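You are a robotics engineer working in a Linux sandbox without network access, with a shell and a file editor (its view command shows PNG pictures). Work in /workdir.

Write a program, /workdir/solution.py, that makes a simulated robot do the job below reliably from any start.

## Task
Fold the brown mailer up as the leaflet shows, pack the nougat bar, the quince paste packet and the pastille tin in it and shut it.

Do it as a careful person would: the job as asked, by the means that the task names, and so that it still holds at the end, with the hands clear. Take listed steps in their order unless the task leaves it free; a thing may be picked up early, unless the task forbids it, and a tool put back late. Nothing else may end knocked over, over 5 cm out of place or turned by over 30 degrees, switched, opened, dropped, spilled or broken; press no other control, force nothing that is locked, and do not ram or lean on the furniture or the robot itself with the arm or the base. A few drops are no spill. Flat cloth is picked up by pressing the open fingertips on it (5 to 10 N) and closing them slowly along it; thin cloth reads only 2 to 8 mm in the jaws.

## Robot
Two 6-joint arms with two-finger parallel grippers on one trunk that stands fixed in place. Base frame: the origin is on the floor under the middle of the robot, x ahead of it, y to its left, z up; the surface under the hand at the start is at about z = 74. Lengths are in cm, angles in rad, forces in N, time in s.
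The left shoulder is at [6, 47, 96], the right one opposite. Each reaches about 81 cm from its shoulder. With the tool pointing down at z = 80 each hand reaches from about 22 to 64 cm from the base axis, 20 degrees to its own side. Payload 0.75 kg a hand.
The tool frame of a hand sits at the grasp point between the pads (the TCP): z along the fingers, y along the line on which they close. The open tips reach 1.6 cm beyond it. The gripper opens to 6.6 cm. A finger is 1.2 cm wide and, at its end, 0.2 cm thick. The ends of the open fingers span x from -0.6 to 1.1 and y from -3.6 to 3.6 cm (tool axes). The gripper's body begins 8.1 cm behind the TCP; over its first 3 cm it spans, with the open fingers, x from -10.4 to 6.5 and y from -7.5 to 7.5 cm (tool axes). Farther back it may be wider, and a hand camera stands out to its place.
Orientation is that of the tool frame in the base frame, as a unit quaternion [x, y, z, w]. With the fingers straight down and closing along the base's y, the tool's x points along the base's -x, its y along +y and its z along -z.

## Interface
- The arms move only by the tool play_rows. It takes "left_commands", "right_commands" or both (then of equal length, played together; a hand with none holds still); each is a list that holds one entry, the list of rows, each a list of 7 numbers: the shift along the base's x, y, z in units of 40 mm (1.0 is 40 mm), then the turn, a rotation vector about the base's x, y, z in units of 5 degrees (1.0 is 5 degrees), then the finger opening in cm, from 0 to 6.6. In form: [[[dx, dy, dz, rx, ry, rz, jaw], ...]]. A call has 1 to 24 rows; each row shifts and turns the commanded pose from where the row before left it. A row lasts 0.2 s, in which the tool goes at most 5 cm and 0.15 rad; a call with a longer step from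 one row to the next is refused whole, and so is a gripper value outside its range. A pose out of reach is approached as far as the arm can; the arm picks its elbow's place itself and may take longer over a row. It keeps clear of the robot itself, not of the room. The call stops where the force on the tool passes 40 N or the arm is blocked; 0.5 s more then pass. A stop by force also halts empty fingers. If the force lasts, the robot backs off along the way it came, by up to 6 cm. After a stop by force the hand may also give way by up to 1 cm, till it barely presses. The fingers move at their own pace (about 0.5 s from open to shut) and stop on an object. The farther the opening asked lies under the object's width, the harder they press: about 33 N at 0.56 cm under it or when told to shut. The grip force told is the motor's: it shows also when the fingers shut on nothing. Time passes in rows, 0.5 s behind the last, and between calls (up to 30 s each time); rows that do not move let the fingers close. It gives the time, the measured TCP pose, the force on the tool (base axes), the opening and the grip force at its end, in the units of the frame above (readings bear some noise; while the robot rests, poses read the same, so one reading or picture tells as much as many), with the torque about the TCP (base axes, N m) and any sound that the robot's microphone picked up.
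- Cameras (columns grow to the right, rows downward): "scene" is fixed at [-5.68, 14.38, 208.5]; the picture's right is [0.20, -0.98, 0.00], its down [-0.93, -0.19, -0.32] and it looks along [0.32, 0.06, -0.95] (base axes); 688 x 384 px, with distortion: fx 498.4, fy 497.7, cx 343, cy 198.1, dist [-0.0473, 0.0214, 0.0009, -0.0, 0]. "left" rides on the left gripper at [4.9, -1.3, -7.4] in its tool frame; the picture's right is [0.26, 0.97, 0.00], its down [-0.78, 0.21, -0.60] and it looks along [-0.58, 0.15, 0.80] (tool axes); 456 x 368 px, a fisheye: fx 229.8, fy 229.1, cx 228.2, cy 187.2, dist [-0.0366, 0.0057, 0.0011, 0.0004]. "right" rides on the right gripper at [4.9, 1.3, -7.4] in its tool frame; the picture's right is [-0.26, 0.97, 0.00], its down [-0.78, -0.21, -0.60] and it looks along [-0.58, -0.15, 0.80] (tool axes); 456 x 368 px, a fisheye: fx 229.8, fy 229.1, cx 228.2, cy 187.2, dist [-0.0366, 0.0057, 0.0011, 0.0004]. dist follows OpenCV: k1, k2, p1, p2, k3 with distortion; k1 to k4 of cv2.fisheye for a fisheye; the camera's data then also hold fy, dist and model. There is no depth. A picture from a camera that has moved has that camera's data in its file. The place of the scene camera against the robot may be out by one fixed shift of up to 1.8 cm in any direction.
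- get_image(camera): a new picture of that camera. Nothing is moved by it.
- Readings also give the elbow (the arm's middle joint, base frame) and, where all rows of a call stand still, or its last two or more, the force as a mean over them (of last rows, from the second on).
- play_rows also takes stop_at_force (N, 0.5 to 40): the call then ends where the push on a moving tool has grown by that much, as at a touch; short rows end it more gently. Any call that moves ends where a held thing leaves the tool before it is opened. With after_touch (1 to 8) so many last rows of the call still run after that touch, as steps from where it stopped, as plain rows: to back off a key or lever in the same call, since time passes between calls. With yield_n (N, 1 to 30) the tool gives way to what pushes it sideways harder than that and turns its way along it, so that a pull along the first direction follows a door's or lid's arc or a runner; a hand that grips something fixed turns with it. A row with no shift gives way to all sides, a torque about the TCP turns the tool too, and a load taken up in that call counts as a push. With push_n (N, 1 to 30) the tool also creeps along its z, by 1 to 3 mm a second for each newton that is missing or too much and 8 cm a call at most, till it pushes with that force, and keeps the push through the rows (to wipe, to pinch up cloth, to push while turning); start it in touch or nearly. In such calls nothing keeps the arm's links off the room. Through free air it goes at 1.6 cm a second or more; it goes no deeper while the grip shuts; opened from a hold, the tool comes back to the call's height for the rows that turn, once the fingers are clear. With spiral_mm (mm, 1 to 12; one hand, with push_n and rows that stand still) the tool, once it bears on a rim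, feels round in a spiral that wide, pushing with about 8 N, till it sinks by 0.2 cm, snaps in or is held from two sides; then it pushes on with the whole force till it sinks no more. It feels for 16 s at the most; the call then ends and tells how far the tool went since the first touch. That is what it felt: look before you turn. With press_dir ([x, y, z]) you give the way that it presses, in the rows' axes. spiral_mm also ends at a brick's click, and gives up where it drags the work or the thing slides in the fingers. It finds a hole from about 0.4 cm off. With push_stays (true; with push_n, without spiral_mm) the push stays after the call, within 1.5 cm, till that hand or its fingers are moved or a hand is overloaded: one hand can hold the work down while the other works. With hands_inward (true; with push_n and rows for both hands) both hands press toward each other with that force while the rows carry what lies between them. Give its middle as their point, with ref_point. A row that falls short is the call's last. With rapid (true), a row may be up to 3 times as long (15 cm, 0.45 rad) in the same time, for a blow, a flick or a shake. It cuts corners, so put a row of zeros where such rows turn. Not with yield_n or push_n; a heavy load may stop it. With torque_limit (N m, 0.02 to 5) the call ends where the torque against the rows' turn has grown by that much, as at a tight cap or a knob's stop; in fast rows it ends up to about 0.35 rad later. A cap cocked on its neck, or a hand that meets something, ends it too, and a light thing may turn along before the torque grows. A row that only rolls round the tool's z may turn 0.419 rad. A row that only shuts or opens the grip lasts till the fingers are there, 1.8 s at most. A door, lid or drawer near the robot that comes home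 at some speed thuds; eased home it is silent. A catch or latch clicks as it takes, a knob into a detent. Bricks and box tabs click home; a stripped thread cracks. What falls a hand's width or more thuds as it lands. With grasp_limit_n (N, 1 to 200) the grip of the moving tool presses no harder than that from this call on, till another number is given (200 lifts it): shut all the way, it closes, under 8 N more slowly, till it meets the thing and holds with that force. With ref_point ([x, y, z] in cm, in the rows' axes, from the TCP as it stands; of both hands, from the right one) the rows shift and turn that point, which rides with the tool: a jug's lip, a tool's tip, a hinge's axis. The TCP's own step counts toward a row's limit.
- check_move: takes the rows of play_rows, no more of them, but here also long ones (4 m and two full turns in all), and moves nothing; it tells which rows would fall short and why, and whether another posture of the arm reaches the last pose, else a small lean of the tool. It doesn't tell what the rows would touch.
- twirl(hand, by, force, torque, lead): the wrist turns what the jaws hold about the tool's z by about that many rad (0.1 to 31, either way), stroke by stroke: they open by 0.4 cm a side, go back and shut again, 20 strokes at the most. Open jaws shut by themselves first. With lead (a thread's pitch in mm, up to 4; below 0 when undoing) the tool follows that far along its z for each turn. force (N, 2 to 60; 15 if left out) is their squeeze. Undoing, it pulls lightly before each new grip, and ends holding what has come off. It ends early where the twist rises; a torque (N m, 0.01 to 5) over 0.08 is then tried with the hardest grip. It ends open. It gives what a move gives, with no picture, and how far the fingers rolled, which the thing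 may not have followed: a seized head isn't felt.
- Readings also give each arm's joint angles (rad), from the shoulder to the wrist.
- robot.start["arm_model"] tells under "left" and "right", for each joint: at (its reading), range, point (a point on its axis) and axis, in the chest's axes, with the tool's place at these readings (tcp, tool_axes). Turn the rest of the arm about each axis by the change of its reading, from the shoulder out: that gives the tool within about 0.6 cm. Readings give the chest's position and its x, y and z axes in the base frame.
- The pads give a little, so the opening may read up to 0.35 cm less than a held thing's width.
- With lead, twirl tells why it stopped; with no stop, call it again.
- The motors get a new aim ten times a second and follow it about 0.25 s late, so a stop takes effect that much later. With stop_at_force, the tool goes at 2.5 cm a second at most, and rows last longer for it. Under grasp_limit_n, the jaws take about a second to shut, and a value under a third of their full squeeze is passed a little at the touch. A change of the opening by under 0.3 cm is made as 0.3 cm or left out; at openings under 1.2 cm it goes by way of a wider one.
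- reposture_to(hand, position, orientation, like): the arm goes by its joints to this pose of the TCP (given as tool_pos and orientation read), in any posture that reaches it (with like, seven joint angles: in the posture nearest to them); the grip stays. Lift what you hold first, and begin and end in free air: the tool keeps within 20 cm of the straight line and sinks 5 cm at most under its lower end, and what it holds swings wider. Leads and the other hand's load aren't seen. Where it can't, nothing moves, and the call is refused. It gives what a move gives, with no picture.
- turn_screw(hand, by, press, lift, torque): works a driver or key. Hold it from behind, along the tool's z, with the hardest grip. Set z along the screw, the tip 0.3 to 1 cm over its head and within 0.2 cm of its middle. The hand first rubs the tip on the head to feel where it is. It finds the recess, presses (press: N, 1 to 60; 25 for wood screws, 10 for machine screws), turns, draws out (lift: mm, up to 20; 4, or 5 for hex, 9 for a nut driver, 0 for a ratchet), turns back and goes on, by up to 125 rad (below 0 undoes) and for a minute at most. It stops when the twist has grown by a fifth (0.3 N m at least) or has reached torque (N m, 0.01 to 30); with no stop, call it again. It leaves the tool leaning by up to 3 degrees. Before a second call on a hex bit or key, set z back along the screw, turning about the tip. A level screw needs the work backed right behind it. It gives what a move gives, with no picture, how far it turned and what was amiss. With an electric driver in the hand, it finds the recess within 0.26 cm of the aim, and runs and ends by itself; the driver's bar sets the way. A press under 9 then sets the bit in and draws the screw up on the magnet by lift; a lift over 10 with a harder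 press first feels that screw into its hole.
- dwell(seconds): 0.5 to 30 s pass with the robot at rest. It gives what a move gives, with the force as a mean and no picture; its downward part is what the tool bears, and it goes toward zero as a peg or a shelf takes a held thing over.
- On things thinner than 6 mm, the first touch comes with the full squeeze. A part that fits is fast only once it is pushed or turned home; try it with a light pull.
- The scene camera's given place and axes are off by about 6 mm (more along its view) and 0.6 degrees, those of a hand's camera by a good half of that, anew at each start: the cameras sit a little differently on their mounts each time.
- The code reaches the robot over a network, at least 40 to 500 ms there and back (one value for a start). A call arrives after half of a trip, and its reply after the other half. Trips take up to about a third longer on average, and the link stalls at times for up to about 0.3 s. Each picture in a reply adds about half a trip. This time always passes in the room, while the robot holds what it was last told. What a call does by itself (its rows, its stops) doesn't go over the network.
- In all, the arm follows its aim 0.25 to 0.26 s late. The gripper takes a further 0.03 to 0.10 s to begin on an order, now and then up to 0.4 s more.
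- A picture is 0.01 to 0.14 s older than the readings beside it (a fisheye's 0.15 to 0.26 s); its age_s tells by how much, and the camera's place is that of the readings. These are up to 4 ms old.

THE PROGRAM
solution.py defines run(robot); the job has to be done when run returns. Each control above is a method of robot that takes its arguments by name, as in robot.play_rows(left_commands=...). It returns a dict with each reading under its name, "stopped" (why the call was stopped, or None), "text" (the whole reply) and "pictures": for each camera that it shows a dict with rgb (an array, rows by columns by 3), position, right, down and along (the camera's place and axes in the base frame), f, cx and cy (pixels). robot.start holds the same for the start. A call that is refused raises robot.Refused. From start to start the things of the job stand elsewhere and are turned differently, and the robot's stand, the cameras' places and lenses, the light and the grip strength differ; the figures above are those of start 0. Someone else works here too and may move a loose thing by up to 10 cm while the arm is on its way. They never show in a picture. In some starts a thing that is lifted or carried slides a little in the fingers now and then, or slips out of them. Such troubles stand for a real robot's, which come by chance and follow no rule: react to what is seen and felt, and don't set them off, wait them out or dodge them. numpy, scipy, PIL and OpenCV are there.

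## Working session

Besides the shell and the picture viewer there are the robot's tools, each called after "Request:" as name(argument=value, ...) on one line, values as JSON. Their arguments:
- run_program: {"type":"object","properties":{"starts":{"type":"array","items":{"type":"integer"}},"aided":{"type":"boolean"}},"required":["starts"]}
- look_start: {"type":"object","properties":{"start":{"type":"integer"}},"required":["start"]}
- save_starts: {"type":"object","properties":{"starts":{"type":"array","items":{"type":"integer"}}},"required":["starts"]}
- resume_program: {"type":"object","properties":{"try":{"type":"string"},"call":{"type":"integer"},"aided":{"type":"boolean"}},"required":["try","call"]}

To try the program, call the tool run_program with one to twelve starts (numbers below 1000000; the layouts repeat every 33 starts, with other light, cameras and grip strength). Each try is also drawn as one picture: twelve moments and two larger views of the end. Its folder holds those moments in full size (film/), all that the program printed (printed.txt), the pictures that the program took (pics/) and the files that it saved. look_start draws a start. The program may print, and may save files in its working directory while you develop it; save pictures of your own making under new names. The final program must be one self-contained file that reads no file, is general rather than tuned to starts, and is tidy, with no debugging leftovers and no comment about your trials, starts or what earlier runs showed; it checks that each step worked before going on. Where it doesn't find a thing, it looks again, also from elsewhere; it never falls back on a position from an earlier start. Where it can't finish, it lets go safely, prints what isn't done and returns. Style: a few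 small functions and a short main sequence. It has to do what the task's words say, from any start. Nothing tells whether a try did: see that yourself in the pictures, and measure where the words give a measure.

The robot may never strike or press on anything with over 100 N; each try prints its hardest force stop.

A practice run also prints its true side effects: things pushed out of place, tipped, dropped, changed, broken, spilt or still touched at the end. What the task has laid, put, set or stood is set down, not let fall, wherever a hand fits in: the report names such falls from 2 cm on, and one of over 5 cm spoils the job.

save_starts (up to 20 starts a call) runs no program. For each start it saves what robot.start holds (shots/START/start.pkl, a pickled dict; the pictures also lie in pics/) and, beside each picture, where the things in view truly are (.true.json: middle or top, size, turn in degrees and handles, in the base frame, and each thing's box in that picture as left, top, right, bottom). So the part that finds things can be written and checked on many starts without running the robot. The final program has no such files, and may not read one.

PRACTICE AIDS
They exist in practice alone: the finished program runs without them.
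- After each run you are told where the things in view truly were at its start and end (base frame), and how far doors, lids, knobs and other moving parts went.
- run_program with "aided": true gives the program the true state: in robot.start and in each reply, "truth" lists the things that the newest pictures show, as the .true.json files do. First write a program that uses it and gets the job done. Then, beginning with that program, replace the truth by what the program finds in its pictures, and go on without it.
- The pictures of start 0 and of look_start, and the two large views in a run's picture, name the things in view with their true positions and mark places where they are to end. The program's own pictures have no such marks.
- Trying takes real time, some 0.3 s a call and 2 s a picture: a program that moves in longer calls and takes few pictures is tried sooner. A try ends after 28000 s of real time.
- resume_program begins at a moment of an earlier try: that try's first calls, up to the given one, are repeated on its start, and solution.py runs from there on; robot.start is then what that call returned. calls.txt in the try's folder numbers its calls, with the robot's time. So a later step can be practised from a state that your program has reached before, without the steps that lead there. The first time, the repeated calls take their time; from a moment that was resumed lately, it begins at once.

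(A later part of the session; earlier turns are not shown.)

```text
truly, at the start (base frame, cm): brown mailer middle [28.6, 10.5, 74.1], turned -80.0 degrees; nougat bar middle [26.1, 49.7, 74.8], turned 110.0 degrees; brown mailer inside top [29.0, 10.5, 74.3], turned -80.0 degrees; quince paste packet middle [33.5, -19.3, 74.8], turned -68.0 degrees; pastille tin middle [39.5, 39.3, 74.8], turned -161.0 degrees; brown mailer right outer wall middle [30.8, -1.9, 74.1], turned to -0.0 degrees (shut 90.0, open 0.0); brown mailer right wall top middle [31.4, -5.5, 74.1], turned to 0.0 degrees (shut 90.0, open 0.0); brown mailer right front ear middle [22.0, -2.3, 74.1], turned to -0.0 degrees (shut 90.0, open 0.0); brown mailer right back ear middle [39.2, 0.6, 74.1], turned to 0.0 degrees (shut 90.0, open 0.0); brown mailer right inner wall middle [32.0, -8.9, 74.1], turned to 0.0 degrees (shut 90.0, open 0.0); brown mailer front wall middle [19.9, 9.0, 74.1], turned to 0.0 degrees (shut 90.0, open 0.0); brown mailer back wall middle [37.4, 12.0, 74.1], turned to -0.0 degrees (shut 90.0, open 0.0); brown mailer right lid wing middle [47.9, 3.0, 74.1], turned to 0.0 degrees (shut 90.0, open 0.0); brown mailer lid middle [46.0, 13.5, 74.1], turned to -0.0 degrees (shut 90.0, open 0.0); brown mailer left outer wall middle [26.5, 22.9, 74.1], turned to -0.0 degrees (shut 90.0, open 0.0); brown mailer left front ear middle [18.1, 20.3, 74.1], turned to -0.0 degrees (shut 90.0, open 0.0)
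truly, at the end (base frame, cm): brown mailer right wall top middle [34.1, -10.4, 80.6], turned to 93.2 degrees (shut 90.0, open 0.0); brown mailer left wall top middle [35.3, 7.6, 80.6], turned to 92.9 degrees (shut 90.0, open 0.0); brown mailer right outer wall middle [34.1, -10.7, 77.4], turned to 89.6 degrees (shut 90.0, open 0.0); brown mailer right inner wall middle [34.2, -10.0, 77.4], turned to 86.2 degrees (shut 90.0, open 0.0); brown mailer left outer wall middle [35.3, 7.9, 77.4], turned to 89.6 degrees (shut 90.0, open 0.0); brown mailer right lid wing middle [34.3, -9.1, 78.1], turned to 103.2 degrees (shut 90.0, open 0.0); brown mailer left inner wall middle [35.3, 7.2, 77.4], turned to 86.5 degrees (shut 90.0, open 0.0); brown mailer left lid wing middle [35.3, 6.2, 78.1], turned to 103.1 degrees (shut 90.0, open 0.0); brown mailer lid middle [34.7, -1.4, 80.4], turned to 91.3 degrees (shut 90.0, open 0.0); brown mailer tuck flap middle [29.3, -1.1, 77.3], turned to 88.4 degrees (shut 90.0, open 0.0); brown mailer front wall middle [29.0, -1.1, 77.4], turned to 89.2 degrees (shut 90.0, open 0.0); brown mailer back wall middle [40.3, -1.8, 77.4], turned to 91.2 degrees (shut 90.0, open 0.0); leaflet middle [67.0, 44.9, 87.3], turned -92.0 degrees
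truly, parts that move: brown mailer right outer wall turns from 90 (shut) to 0 (open) degrees: -0 at the start, -0.1 to 92.5 on the way, 89.6 at the end; brown mailer right wall top turns from 90 (shut) to 0 (open) degrees: 0 at the start, -0.4 to 98.1 on the way, 93.2 at the end; brown mailer right front ear turns from 90 (shut) to 0 (open) degrees: -0 at the start, -28.4 to 166.9 on the way, 89.5 at the end; brown mailer right back ear turns from 90 (shut) to 0 (open) degrees: 0 at the start, -1.3 to 162.7 on the way, 89.5 at the end; brown mailer right inner wall turns from 90 (shut) to 0 (open) degrees: 0 at the start, 0 to 106.4 on the way, 86.2 at the end; brown mailer front wall turns from 90 (shut) to 0 (open) degrees: 0 at the start, 0 to 147.2 on the way, 89.2 at the end; brown mailer back wall turns from 90 (shut) to 0 (open) degrees: -0 at the start, -0 to 134.9 on the way, 91.2 at the end; brown mailer right lid wing turns from 90 (shut) to 0 (open) degrees: 0 at the start, -3.8 to 172 on the way, 103.2 at the end
crease the front wall: not far enough
The mailer is folded, packed and shut.

start 352: the program ran to its end; ended at 927 s after 515 calls; force stops 0; side effects: none; picture: runs/059_start352/film.png
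truly, at the start (base frame, cm): brown mailer middle [32.0, 4.1, 74.1], turned -103.0 degrees; nougat bar middle [44.6, 33.7, 74.8], turned 1.0 degrees; brown mailer inside top [32.4, 4.0, 74.3], turned -103.0 degrees; quince paste packet middle [36.6, -23.2, 74.8], turned 104.0 degrees; pastille tin middle [35.0, 47.1, 74.8], turned -84.0 degrees; brown mailer right back ear middle [38.1, -9.1, 74.1], turned to 0.0 degrees (shut 90.0, open 0.0); brown mailer right outer wall middle [29.3, -8.3, 74.1], turned to -0.0 degrees (shut 90.0, open 0.0); brown mailer right wall top middle [28.5, -11.8, 74.1], turned to 0.0 degrees (shut 90.0, open 0.0); brown mailer back wall middle [40.7, 2.1, 74.1], turned to -0.0 degrees (shut 90.0, open 0.0); brown mailer right inner wall middle [27.8, -15.2, 74.1], turned to 0.0 degrees (shut 90.0, open 0.0); brown mailer right lid wing middle [47.0, -10.1, 74.1], turned to 0.0 degrees (shut 90.0, open 0.0); brown mailer right front ear middle [21.0, -5.3, 74.1], turned to -0.0 degrees (shut 90.0, open 0.0); brown mailer lid middle [49.2, 0.2, 74.1], turned to -0.0 degrees (shut 90.0, open 0.0); brown mailer front wall middle [23.4, 6.0, 74.1], turned to 0.0 degrees (shut 90.0, open 0.0); brown mailer left inner wall middle [36.3, 23.3, 74.1], turned to 0.0 degrees (shut 90.0, open 0.0); brown mailer left wall top middle [35.5, 19.9, 74.1], turned to 0.0 degrees (shut 90.0, open 0.0)
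truly, at the end (base frame, cm): brown mailer right wall top middle [33.3, -10.8, 80.6], turned to 93.3 degrees (shut 90.0, open 0.0); brown mailer left wall top middle [34.5, 7.2, 80.6], turned to 93.0 degrees (shut 90.0, open 0.0); brown mailer right outer wall middle [33.3, -11.2, 77.4], turned to 89.6 degrees (shut 90.0, open 0.0); brown mailer left outer wall middle [34.5, 7.5, 77.4], turned to 89.6 degrees (shut 90.0, open 0.0); brown mailer right inner wall middle [33.3, -10.5, 77.4], turned to 86.1 degrees (shut 90.0, open 0.0); brown mailer left inner wall middle [34.5, 6.8, 77.4], turned to 86.4 degrees (shut 90.0, open 0.0); brown mailer right lid wing middle [33.5, -9.5, 78.1], turned to 103.2 degrees (shut 90.0, open 0.0); brown mailer right front ear middle [30.1, -10.6, 77.3], turned to 89.5 degrees (shut 90.0, open 0.0); brown mailer left lid wing middle [34.5, 5.8, 78.1], turned to 103.1 degrees (shut 90.0, open 0.0); brown mailer lid middle [33.9, -1.8, 80.4], turned to 91.2 degrees (shut 90.0, open 0.0); brown mailer tuck flap middle [28.5, -1.5, 77.3], turned to 88.4 degrees (shut 90.0, open 0.0); brown mailer front wall middle [28.2, -1.5, 77.4], turned to 89.2 degrees (shut 90.0, open 0.0); brown mailer back wall middle [39.5, -2.2, 77.4], turned to 91.2 degrees (shut 90.0, open 0.0); leaflet middle [69.3, 42.0, 87.3], turned -90.0 degrees
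truly, parts that move: brown mailer right back ear turns from 90 (shut) to 0 (open) degrees: 0 at the start, -2 to 172 on the way, 89.5 at the end; brown mailer right outer wall turns from 90 (shut) to 0 (open) degrees: -0 at the start, -0 to 90.5 on the way, 89.6 at the end; brown mailer right wall top turns from 90 (shut) to 0 (open) degrees: 0 at the start, 0 to 97.9 on the way, 93.3 at the end; brown mailer back wall turns from 90 (shut) to 0 (open) degrees: -0 at the start, -0.6 to 135.5 on the way, 91.2 at the end; brown mailer right inner wall turns from 90 (shut) to 0 (open) degrees: 0 at the start, 0 to 100.1 on the way, 86.1 at the end; brown mailer right lid wing turns from 90 (shut) to 0 (open) degrees: 0 at the start, -5.3 to 172 on the way, 103.2 at the end; brown mailer right front ear turns from 90 (shut) to 0 (open) degrees: -0 at the start, -28.3 to 166.1 on the way, 89.5 at the end; brown mailer lid turns from 90 (shut) to 0 (open) degrees: -0 at the start, -80.3 to 91.3 on the way, 91.2 at the end
crease the front wall: not far enough
crease the front wall: not far enough
The mailer is folded, packed and shut.

start 354: the program ran to its end; ended at 920 s after 474 calls; force stops 0; side effects: none; picture: runs/059_start354/film.png
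truly, at the start (base frame, cm): brown mailer middle [27.8, 9.2, 74.1], turned -100.0 degrees; nougat bar middle [41.4, 38.5, 74.8], turned -112.0 degrees; brown mailer inside top [28.2, 9.1, 74.3], turned -100.0 degrees; quince paste packet middle [49.8, -17.3, 74.8], turned 109.0 degrees; pastille tin middle [29.1, 56.6, 74.8], turned 47.0 degrees; brown mailer right outer wall middle [25.7, -3.2, 74.1], turned to -0.0 degrees (shut 90.0, open 0.0); brown mailer back wall middle [36.6, 7.7, 74.1], turned to -0.0 degrees (shut 90.0, open 0.0); brown mailer right back ear middle [34.6, -3.6, 74.1], turned to 0.0 degrees (shut 90.0, open 0.0); brown mailer right wall top middle [25.1, -6.8, 74.1], turned to 0.0 degrees (shut 90.0, open 0.0); brown mailer front wall middle [19.1, 10.7, 74.1], turned to 0.0 degrees (shut 90.0, open 0.0); brown mailer right front ear middle [17.3, -0.7, 74.1], turned to -0.0 degrees (shut 90.0, open 0.0); brown mailer right inner wall middle [24.5, -10.3, 74.1], turned to 0.0 degrees (shut 90.0, open 0.0); brown mailer lid middle [45.2, 6.3, 74.1], turned to -0.0 degrees (shut 90.0, open 0.0); brown mailer right lid wing middle [43.5, -4.2, 74.1], turned to 0.0 degrees (shut 90.0, open 0.0); brown mailer left outer wall middle [29.9, 21.6, 74.1], turned to -0.0 degrees (shut 90.0, open 0.0); brown mailer left back ear middle [38.4, 19.1, 74.1], turned to 0.0 degrees (shut 90.0, open 0.0)
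truly, at the end (base frame, cm): brown mailer right wall top middle [34.3, -10.6, 80.6], turned to 93.1 degrees (shut 90.0, open 0.0); brown mailer left wall top middle [35.1, 7.4, 80.6], turned to 93.2 degrees (shut 90.0, open 0.0); brown mailer right outer wall middle [34.3, -10.9, 77.4], turned to 89.6 degrees (shut 90.0, open 0.0); brown mailer right inner wall middle [34.4, -10.2, 77.4], turned to 86.2 degrees (shut 90.0, open 0.0); brown mailer right lid wing middle [34.5, -9.2, 78.1], turned to 103.3 degrees (shut 90.0, open 0.0); brown mailer left outer wall middle [35.2, 7.7, 77.4], turned to 89.6 degrees (shut 90.0, open 0.0); brown mailer left inner wall middle [35.1, 7.0, 77.4], turned to 86.2 degrees (shut 90.0, open 0.0); brown mailer left lid wing middle [35.2, 6.0, 78.1], turned to 103.1 degrees (shut 90.0, open 0.0); brown mailer lid middle [34.8, -1.6, 80.4], turned to 91.2 degrees (shut 90.0, open 0.0); brown mailer back wall middle [40.3, -1.8, 77.4], turned to 91.2 degrees (shut 90.0, open 0.0); brown mailer tuck flap middle [29.4, -1.4, 77.3], turned to 88.4 degrees (shut 90.0, open 0.0); brown mailer front wall middle [29.1, -1.4, 77.4], turned to 89.2 degrees (shut 90.0, open 0.0); leaflet middle [68.6, 44.5, 87.3], turned -88.0 degrees
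truly, parts that move: brown mailer right outer wall turns from 90 (shut) to 0 (open) degrees: -0 at the start, -0 to 91.2 on the way, 89.6 at the end; brown mailer back wall turns from 90 (shut) to 0 (open) degrees: -0 at the start, -0.2 to 137.8 on the way, 91.2 at the end; brown mailer right back ear turns from 90 (shut) to 0 (open) degrees: 0 at the start, -6 to 172 on the way, 89.5 at the end; brown mailer right wall top turns from 90 (shut) to 0 (open) degrees: 0 at the start, -0.1 to 98.1 on the way, 93.1 at the end; brown mailer front wall turns from 90 (shut) to 0 (open) degrees: 0 at the start, 0 to 151.2 on the way, 89.2 at the end; brown mailer right front ear turns from 90 (shut) to 0 (open) degrees: -0 at the start, -45.4 to 164.1 on the way, 90 at the end; brown mailer right inner wall turns from 90 (shut) to 0 (open) degrees: 0 at the start, 0 to 102.6 on the way, 86.2 at the end; brown mailer lid turns from 90 (shut) to 0 (open) degrees: -0 at the start, -84.3 to 91.3 on the way, 91.2 at the end
crease the front wall: not far enough
The mailer is folded, packed and shut.

start 355: the program ran to its end; ended at 922 s after 487 calls; force stops 0; side effects: none; picture: runs/059_start355/film.png
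truly, at the start (base frame, cm): brown mailer middle [28.0, 14.6, 74.1], turned -117.0 degrees; nougat bar middle [36.3, 46.7, 74.8], turned 1.0 degrees; brown mailer inside top [28.3, 14.4, 74.3], turned -117.0 degrees; quince paste packet middle [40.2, -22.1, 74.8], turned -68.0 degrees; pastille tin middle [49.4, 37.3, 74.8], turned -124.0 degrees; brown mailer right back ear middle [30.5, 0.4, 74.1], turned to 0.0 degrees (shut 90.0, open 0.0); brown mailer right outer wall middle [22.2, 3.4, 74.1], turned to -0.0 degrees (shut 90.0, open 0.0); brown mailer right wall top middle [20.5, 0.2, 74.1], turned to 0.0 degrees (shut 90.0, open 0.0); brown mailer back wall middle [35.9, 10.5, 74.1], turned to -0.0 degrees (shut 90.0, open 0.0); brown mailer right inner wall middle [18.9, -2.9, 74.1], turned to 0.0 degrees (shut 90.0, open 0.0); brown mailer right lid wing middle [38.8, -2.9, 74.1], turned to 0.0 degrees (shut 90.0, open 0.0); brown mailer right front ear middle [14.9, 8.4, 74.1], turned to -0.0 degrees (shut 90.0, open 0.0); brown mailer lid middle [43.6, 6.5, 74.1], turned to -0.0 degrees (shut 90.0, open 0.0); brown mailer front wall middle [20.1, 18.7, 74.1], turned to 0.0 degrees (shut 90.0, open 0.0); brown mailer left back ear middle [41.0, 20.8, 74.1], turned to 0.0 degrees (shut 90.0, open 0.0); brown mailer tuck flap middle [51.1, 2.7, 74.1], turned to -0.0 degrees (shut 90.0, open 0.0)
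truly, at the end (base frame, cm): brown mailer left wall top middle [34.6, 8.0, 80.6], turned to 92.9 degrees (shut 90.0, open 0.0); brown mailer right wall top middle [33.3, -10.0, 80.6], turned to 93.2 degrees (shut 90.0, open 0.0); brown mailer right outer wall middle [33.3, -10.3, 77.4], turned to 89.6 degrees (shut 90.0, open 0.0); brown mailer left outer wall middle [34.6, 8.3, 77.4], turned to 89.6 degrees (shut 90.0, open 0.0); brown mailer right inner wall middle [33.3, -9.6, 77.4], turned to 86.2 degrees (shut 90.0, open 0.0); brown mailer right front ear middle [30.1, -9.8, 77.3], turned to 89.5 degrees (shut 90.0, open 0.0); brown mailer left inner wall middle [34.5, 7.6, 77.4], turned to 86.4 degrees (shut 90.0, open 0.0); brown mailer left lid wing middle [34.6, 6.6, 78.1], turned to 103.1 degrees (shut 90.0, open 0.0); brown mailer right lid wing middle [33.5, -8.6, 78.1], turned to 103.2 degrees (shut 90.0, open 0.0); brown mailer lid middle [34.0, -1.0, 80.4], turned to 91.2 degrees (shut 90.0, open 0.0); brown mailer tuck flap middle [28.6, -0.6, 77.3], turned to 88.4 degrees (shut 90.0, open 0.0); brown mailer front wall middle [28.3, -0.6, 77.4], turned to 89.2 degrees (shut 90.0, open 0.0); brown mailer back wall middle [39.5, -1.4, 77.4], turned to 91.2 degrees (shut 90.0, open 0.0); leaflet middle [66.4, 46.6, 87.3], turned -89.0 degrees
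truly, parts that move: brown mailer right back ear turns from 90 (shut) to 0 (open) degrees: 0 at the start, -6 to 172 on the way, 89.5 at the end; brown mailer right outer wall turns from 90 (shut) to 0 (open) degrees: -0 at the start, -0 to 93.2 on the way, 89.6 at the end; brown mailer right wall top turns from 90 (shut) to 0 (open) degrees: 0 at the start, -0.2 to 98.2 on the way, 93.2 at the end; brown mailer back wall turns from 90 (shut) to 0 (open) degrees: -0 at the start, -0 to 137.9 on the way, 91.2 at the end; brown mailer right inner wall turns from 90 (shut) to 0 (open) degrees: 0 at the start, 0 to 109.1 on the way, 86.2 at the end; brown mailer right lid wing turns from 90 (shut) to 0 (open) degrees: 0 at the start, -3.3 to 172 on the way, 103.2 at the end; brown mailer right front ear turns from 90 (shut) to 0 (open) degrees: -0 at the start, -37.3 to 167.8 on the way, 89.5 at the end; brown mailer lid turns from 90 (shut) to 0 (open) degrees: -0 at the start, -83.4 to 91.3 on the way, 91.2 at the end
crease the front wall: not far enough
The mailer is folded, packed and shut.

start 357: the program ran to its end; ended at 900 s after 458 calls; force stops 0; side effects: none; picture: runs/059_start357/film.png
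truly, at the start (base frame, cm): brown mailer middle [32.0, 11.8, 74.1], turned -77.0 degrees; nougat bar middle [31.1, 56.3, 74.8], turned 132.0 degrees; brown mailer inside top [32.4, 11.9, 74.3], turned -77.0 degrees; quince paste packet middle [35.5, -21.5, 74.8], turned -59.0 degrees; pastille tin middle [42.4, 39.4, 74.8], turned -84.0 degrees; brown mailer right front ear middle [26.1, -1.4, 74.1], turned to -0.0 degrees (shut 90.0, open 0.0); brown mailer right outer wall middle [34.9, -0.5, 74.1], turned to -0.0 degrees (shut 90.0, open 0.0); brown mailer right wall top middle [35.7, -4.0, 74.1], turned to 0.0 degrees (shut 90.0, open 0.0); brown mailer front wall middle [23.4, 9.7, 74.1], turned to 0.0 degrees (shut 90.0, open 0.0); brown mailer right inner wall middle [36.5, -7.4, 74.1], turned to 0.0 degrees (shut 90.0, open 0.0); brown mailer right back ear middle [43.2, 2.6, 74.1], turned to 0.0 degrees (shut 90.0, open 0.0); brown mailer back wall middle [40.7, 13.8, 74.1], turned to -0.0 degrees (shut 90.0, open 0.0); brown mailer left inner wall middle [27.5, 31.0, 74.1], turned to 0.0 degrees (shut 90.0, open 0.0); brown mailer left wall top middle [28.3, 27.5, 74.1], turned to 0.0 degrees (shut 90.0, open 0.0); brown mailer left front ear middle [20.9, 21.0, 74.1], turned to -0.0 degrees (shut 90.0, open 0.0); brown mailer left outer wall middle [29.1, 24.0, 74.1], turned to -0.0 degrees (shut 90.0, open 0.0)
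truly, at the end (base frame, cm): brown mailer right wall top middle [33.5, -9.8, 80.6], turned to 93.4 degrees (shut 90.0, open 0.0); brown mailer left wall top middle [34.7, 8.2, 80.6], turned to 93.1 degrees (shut 90.0, open 0.0); brown mailer right outer wall middle [33.5, -10.1, 77.4], turned to 89.6 degrees (shut 90.0, open 0.0); brown mailer left outer wall middle [34.8, 8.6, 77.4], turned to 89.6 degrees (shut 90.0, open 0.0); brown mailer right inner wall middle [33.6, -9.4, 77.4], turned to 86.0 degrees (shut 90.0, open 0.0); brown mailer right lid wing middle [33.7, -8.4, 78.1], turned to 103.3 degrees (shut 90.0, open 0.0); brown mailer left inner wall middle [34.7, 7.9, 77.4], turned to 86.3 degrees (shut 90.0, open 0.0); brown mailer left lid wing middle [34.8, 6.9, 78.1], turned to 103.1 degrees (shut 90.0, open 0.0); brown mailer lid middle [34.2, -0.8, 80.4], turned to 91.3 degrees (shut 90.0, open 0.0); brown mailer front wall middle [28.5, -0.4, 77.4], turned to 89.3 degrees (shut 90.0, open 0.0); brown mailer tuck flap middle [28.8, -0.4, 77.3], turned to 88.3 degrees (shut 90.0, open 0.0); brown mailer back wall middle [39.7, -1.1, 77.4], turned to 91.1 degrees (shut 90.0, open 0.0); leaflet middle [68.4, 46.2, 87.3], turned -90.0 degrees
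truly, parts that move: brown mailer right front ear turns from 90 (shut) to 0 (open) degrees: -0 at the start, -29.1 to 172 on the way, 89.5 at the end; brown mailer right outer wall turns from 90 (shut) to 0 (open) degrees: -0 at the start, -0 to 93.3 on the way, 89.6 at the end; brown mailer right wall top turns from 90 (shut) to 0 (open) degrees: 0 at the start, -0.2 to 98.1 on the way, 93.4 at the end; brown mailer front wall turns from 90 (shut) to 0 (open) degrees: 0 at the start, 0 to 147.4 on the way, 89.3 at the end; brown mailer right inner wall turns from 90 (shut) to 0 (open) degrees: 0 at the start, 0 to 102.6 on the way, 86 at the end; brown mailer right back ear turns from 90 (shut) to 0 (open) degrees: 0 at the start, -6.5 to 156.6 on the way, 89.5 at the end; brown mailer back wall turns from 90 (shut) to 0 (open) degrees: -0 at the start, -0 to 138.1 on the way, 91.1 at the end; brown mailer left inner wall turns from 90 (shut) to 0 (open) degrees: 0 at the start, 0 to 95.6 on the way, 86.3 at the end
The mailer is folded, packed and shut.

start 358: the program ran to its end; ended at 941 s after 486 calls; force stops 0; side effects: none; picture: runs/059_start358/film.png
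truly, at the start (base frame, cm): brown mailer middle [31.4, 22.6, 74.1], turned -124.0 degrees; nougat bar middle [33.3, 56.6, 74.8], turned 174.0 degrees; brown mailer inside top [31.7, 22.4, 74.3], turned -124.0 degrees; quince paste packet middle [27.1, -19.7, 74.8], turned 41.0 degrees; pastille tin middle [49.2, 41.9, 74.8], turned -23.0 degrees; brown mailer right back ear middle [32.3, 8.2, 74.1], turned to 0.0 degrees (shut 90.0, open 0.0); brown mailer right wall top middle [22.4, 9.1, 74.1], turned to 0.0 degrees (shut 90.0, open 0.0); brown mailer right inner wall middle [20.4, 6.2, 74.1], turned to 0.0 degrees (shut 90.0, open 0.0); brown mailer right outer wall middle [24.4, 12.1, 74.1], turned to -0.0 degrees (shut 90.0, open 0.0); brown mailer right lid wing middle [40.2, 4.0, 74.1], turned to 0.0 degrees (shut 90.0, open 0.0); brown mailer back wall middle [38.8, 17.6, 74.1], turned to -0.0 degrees (shut 90.0, open 0.0); brown mailer right front ear middle [17.7, 17.9, 74.1], turned to -0.0 degrees (shut 90.0, open 0.0); brown mailer lid middle [46.0, 12.8, 74.1], turned to -0.0 degrees (shut 90.0, open 0.0); brown mailer front wall middle [24.0, 27.5, 74.1], turned to 0.0 degrees (shut 90.0, open 0.0); brown mailer left front ear middle [30.5, 37.0, 74.1], turned to -0.0 degrees (shut 90.0, open 0.0); brown mailer left wall top middle [40.3, 36.1, 74.1], turned to 0.0 degrees (shut 90.0, open 0.0)
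truly, at the end (base frame, cm): brown mailer right wall top middle [33.1, -10.1, 80.6], turned to 93.2 degrees (shut 90.0, open 0.0); brown mailer left wall top middle [35.1, 7.8, 80.6], turned to 93.0 degrees (shut 90.0, open 0.0); brown mailer right outer wall middle [33.1, -10.4, 77.4], turned to 89.6 degrees (shut 90.0, open 0.0); brown mailer left outer wall middle [35.1, 8.1, 77.4], turned to 89.6 degrees (shut 90.0, open 0.0); brown mailer right inner wall middle [33.1, -9.7, 77.4], turned to 86.2 degrees (shut 90.0, open 0.0); brown mailer right lid wing middle [33.4, -8.8, 78.1], turned to 103.3 degrees (shut 90.0, open 0.0); brown mailer left inner wall middle [35.1, 7.4, 77.4], turned to 86.4 degrees (shut 90.0, open 0.0); brown mailer left lid wing middle [35.1, 6.4, 78.1], turned to 103.1 degrees (shut 90.0, open 0.0); brown mailer lid middle [34.1, -1.2, 80.4], turned to 91.3 degrees (shut 90.0, open 0.0); brown mailer front wall middle [28.4, -0.5, 77.4], turned to 89.2 degrees (shut 90.0, open 0.0); brown mailer tuck flap middle [28.7, -0.6, 77.3], turned to 88.3 degrees (shut 90.0, open 0.0); brown mailer back wall middle [39.6, -1.8, 77.4], turned to 91.1 degrees (shut 90.0, open 0.0); leaflet middle [66.1, 44.9, 87.3], turned -92.0 degrees
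truly, parts that move: brown mailer right back ear turns from 90 (shut) to 0 (open) degrees: 0 at the start, -6.2 to 170.5 on the way, 89.5 at the end; brown mailer right wall top turns from 90 (shut) to 0 (open) degrees: 0 at the start, 0 to 98.1 on the way, 93.2 at the end; brown mailer right inner wall turns from 90 (shut) to 0 (open) degrees: 0 at the start, 0 to 100.5 on the way, 86.2 at the end; brown mailer right outer wall turns from 90 (shut) to 0 (open) degrees: -0 at the start, -0 to 93.2 on the way, 89.6 at the end; brown mailer right lid wing turns from 90 (shut) to 0 (open) degrees: 0 at the start, -4.4 to 172 on the way, 103.3 at the end; brown mailer back wall turns from 90 (shut) to 0 (open) degrees: -0 at the start, -0.1 to 137.9 on the way, 91.1 at the end; brown mailer right front ear turns from 90 (shut) to 0 (open) degrees: -0 at the start, -37.5 to 169.8 on the way, 89.5 at the end; brown mailer lid turns from 90 (shut) to 0 (open) degrees: -0 at the start, -84.3 to 91.3 on the way, 91.3 at the end
The mailer is folded, packed and shut.

start 361: the program ran to its end; ended at 995 s after 509 calls; force stops 0; side effects: none; picture: runs/059_start361/film.png
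truly, at the start (base frame, cm): brown mailer middle [26.1, 13.1, 74.1], turned -96.0 degrees; nougat bar middle [27.1, 51.9, 74.8], turned -143.0 degrees; brown mailer inside top [26.5, 13.0, 74.3], turned -96.0 degrees; quince paste packet middle [48.2, -11.4, 74.8], turned -113.0 degrees; pastille tin middle [41.4, 35.3, 74.8], turned -69.0 degrees; brown mailer right outer wall middle [24.8, 0.6, 74.1], turned to -0.0 degrees (shut 90.0, open 0.0); brown mailer right back ear middle [33.6, 0.7, 74.1], turned to 0.0 degrees (shut 90.0, open 0.0); brown mailer right wall top middle [24.4, -3.0, 74.1], turned to 0.0 degrees (shut 90.0, open 0.0); brown mailer right inner wall middle [24.0, -6.5, 74.1], turned to 0.0 degrees (shut 90.0, open 0.0); brown mailer right front ear middle [16.2, 2.6, 74.1], turned to -0.0 degrees (shut 90.0, open 0.0); brown mailer back wall middle [35.0, 12.1, 74.1], turned to -0.0 degrees (shut 90.0, open 0.0); brown mailer right lid wing middle [42.5, 0.7, 74.1], turned to 0.0 degrees (shut 90.0, open 0.0); brown mailer front wall middle [17.3, 14.0, 74.1], turned to 0.0 degrees (shut 90.0, open 0.0); brown mailer lid middle [43.7, 11.2, 74.1], turned to -0.0 degrees (shut 90.0, open 0.0); brown mailer left inner wall middle [28.2, 32.7, 74.1], turned to 0.0 degrees (shut 90.0, open 0.0); brown mailer left wall top middle [27.9, 29.2, 74.1], turned to 0.0 degrees (shut 90.0, open 0.0)
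truly, at the end (base frame, cm): brown mailer right wall top middle [32.6, -10.3, 80.6], turned to 93.5 degrees (shut 90.0, open 0.0); brown mailer left wall top middle [34.3, 7.6, 80.6], turned to 93.0 degrees (shut 90.0, open 0.0); brown mailer right outer wall middle [32.5, -10.7, 77.4], turned to 89.6 degrees (shut 90.0, open 0.0); brown mailer right inner wall middle [32.6, -10.0, 77.4], turned to 85.9 degrees (shut 90.0, open 0.0); brown mailer right lid wing middle [32.8, -9.0, 78.1], turned to 103.2 degrees (shut 90.0, open 0.0); brown mailer left outer wall middle [34.3, 8.0, 77.4], turned to 89.6 degrees (shut 90.0, open 0.0); brown mailer left inner wall middle [34.2, 7.2, 77.4], turned to 86.4 degrees (shut 90.0, open 0.0); brown mailer left lid wing middle [34.2, 6.3, 78.1], turned to 103.1 degrees (shut 90.0, open 0.0); brown mailer lid middle [33.4, -1.4, 80.4], turned to 91.2 degrees (shut 90.0, open 0.0); brown mailer front wall middle [27.7, -0.8, 77.4], turned to 89.2 degrees (shut 90.0, open 0.0); brown mailer tuck flap middle [28.0, -0.9, 77.3], turned to 88.4 degrees (shut 90.0, open 0.0); brown mailer back wall middle [39.0, -1.9, 77.4], turned to 91.2 degrees (shut 90.0, open 0.0); leaflet middle [66.0, 44.1, 87.3], turned -86.0 degrees
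truly, parts that move: brown mailer right outer wall turns from 90 (shut) to 0 (open) degrees: -0 at the start, -0 to 90.8 on the way, 89.6 at the end; brown mailer right back ear turns from 90 (shut) to 0 (open) degrees: 0 at the start, -1.9 to 168.6 on the way, 89.5 at the end; brown mailer right wall top turns from 90 (shut) to 0 (open) degrees: 0 at the start, -0.2 to 97.9 on the way, 93.5 at the end; brown mailer right inner wall turns from 90 (shut) to 0 (open) degrees: 0 at the start, 0 to 104.4 on the way, 85.9 at the end; brown mailer right front ear turns from 90 (shut) to 0 (open) degrees: -0 at the start, -34.5 to 159.9 on the way, 89.5 at the end; brown mailer back wall turns from 90 (shut) to 0 (open) degrees: -0 at the start, -0 to 135.4 on the way, 91.2 at the end; brown mailer right lid wing turns from 90 (shut) to 0 (open) degrees: 0 at the start, -5 to 172 on the way, 103.2 at the end; brown mailer front wall turns from 90 (shut) to 0 (open) degrees: 0 at the start, 0 to 148.6 on the way, 89.2 at the end
crease the front wall: not far enough
The mailer is folded, packed and shut.
```

```bash
cd /workdir; python - <<'E'
import glob,cv2,numpy as np
ims=[]
for d in sorted(glob.glob('runs/059_start*')):
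    n=int(sorted(glob.glob(d+'/pics/*_scene.png'))[-5].split('/')[-1][:3])
    c=[cv2.imread(f'{d}/pics/{n+k:03d}_{h}.png') for k,h in((1,'left'),(2,'right'))]
    def p(im):
        h=cv2.cvtColor(im,cv2.COLOR_BGR2HSV); return (h[...,0]>118)&(h[...,0]<152)&(h[...,1]>90)&(h[...,2]>40)
    im=max(c,key=lambda i:p(i).sum()); y,x=(np.median(a) for a in np.nonzero(p(im)))
    o=cv2.warpAffine(im,np.array([[-1.25,0,125+1.25*x],[0,-1.25,125+1.25*y]]),(250,250),flags=cv2.INTER_CUBIC); o=np.uint8(255*(o/255)**.75)
    cv2.putText(o,d[-3:],(4,18),0,.6,(0,255,255),2); ims.append(o)
cv2.imwrite('chk_a.png',np.vstack([np.hstack(ims[i:i+4]) for i in(0,4,8)]))
E
ls runs/059_start340/pics/*.png | sed 's#.*/##' | awk -F_ '$1<215' | tr '\n' ' '
```

```text
000_left.png 000_right.png 000_scene.png 002_left.png 003_right.png 006_left.png 007_right.png 010_left.png 011_right.png 012_scene.png 013_scene.png 014_left.png 015_right.png 016_scene.png 017_left.png 018_right.png 019_scene.png 020_left.png 021_right.png 022_scene.png 023_left.png 024_right.png 031_scene.png 032_left.png 033_right.png 037_left.png 049_scene.png 050_left.png 051_right.png 055_right.png 069_scene.png 070_left.png 071_right.png 072_scene.png 073_left.png 074_right.png 081_scene.png 082_left.png 083_right.png 087_scene.png 088_left.png 089_right.png 092_right.png 098_scene.png 099_left.png 100_right.png 103_right.png 109_scene.png 110_left.png 111_right.png 114_scene.png 115_left.png 116_right.png 119_right.png 125_scene.png 126_left.png 127_right.png 130_right.png 135_scene.png 136_left.png 137_right.png 140_right.png 145_scene.png 146_left.png 147_right.png 150_right.png 163_scene.png 164_left.png 165_right.png 168_scene.png 169_left.png 170_right.png 174_scene.png 175_left.png 176_right.png 178_left.png 179_right.png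 181_left.png 182_right.png 185_left.png 186_right.png 187_scene.png 190_scene.png 191_left.png 192_right.png 194_scene.png 195_left.png 206_scene.png 207_left.png 208_right.png 212_scene.png 213_left.png 214_right.png 
```

View /workdir/chk_a.png

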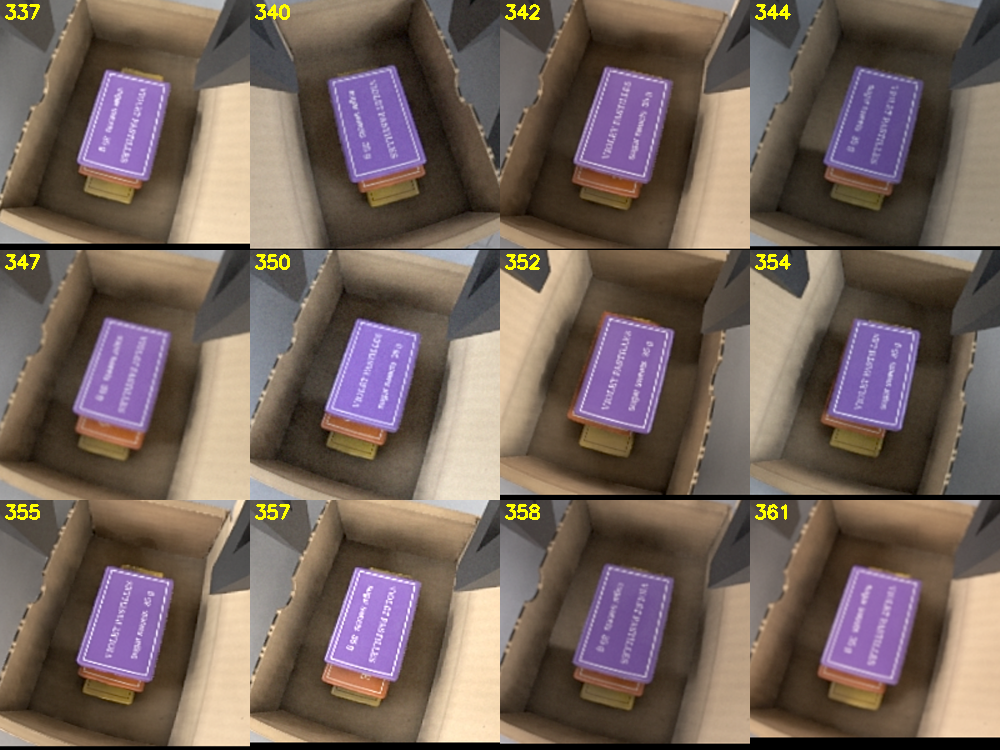

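```bash
cd /workdir && cmp solution.py old/c21c/solution.py && echo same && wc -l solution.py && ls runs | tail -20 && ls runs/059_start340 && cat runs/059_start340/printed.txt | head -80
```

```text
same
1520 solution.py
057_start306
057_start310
057_start312
057_start316
057_start320
057_start324
057_start326
057_start329
059_start337
059_start340
059_start342
059_start344
059_start347
059_start350
059_start352
059_start354
059_start355
059_start357
059_start358
059_start361
calls.txt
film
film.png
pics
printed.txt
solution.py
a move was stopped: out of reach
a move was stopped: stopped in row 2 (right hand): the force on the tool changed by as much as was asked; the commanded pose now lies on the row's line, as far along as the tool got
a move was stopped: stopped in row 2 (right hand): the force on the tool changed by as much as was asked; the commanded pose now lies on the row's line, as far along as the tool got
a move was stopped: out of reach
a move was stopped: stopped in row 2 (right hand): the force on the tool changed by as much as was asked; the commanded pose now lies on the row's line, as far along as the tool got
a move was stopped: stopped in row 2 (right hand): the force on the tool changed by as much as was asked; the commanded pose now lies on the row's line, as far along as the tool got
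a move was stopped: stopped in row 2 (right hand): the force on the tool changed by as much as was asked; the commanded pose now lies on the row's line, as far along as the tool got
fold the right ears: a move was stopped: stopped in row 5 (left hand): the force on the tool passed its limit at 44 N (the readings are from after the stop); the commanded pose is now the measured one
the nougat bar is not in the fingers
The mailer is folded, packed and shut.
```

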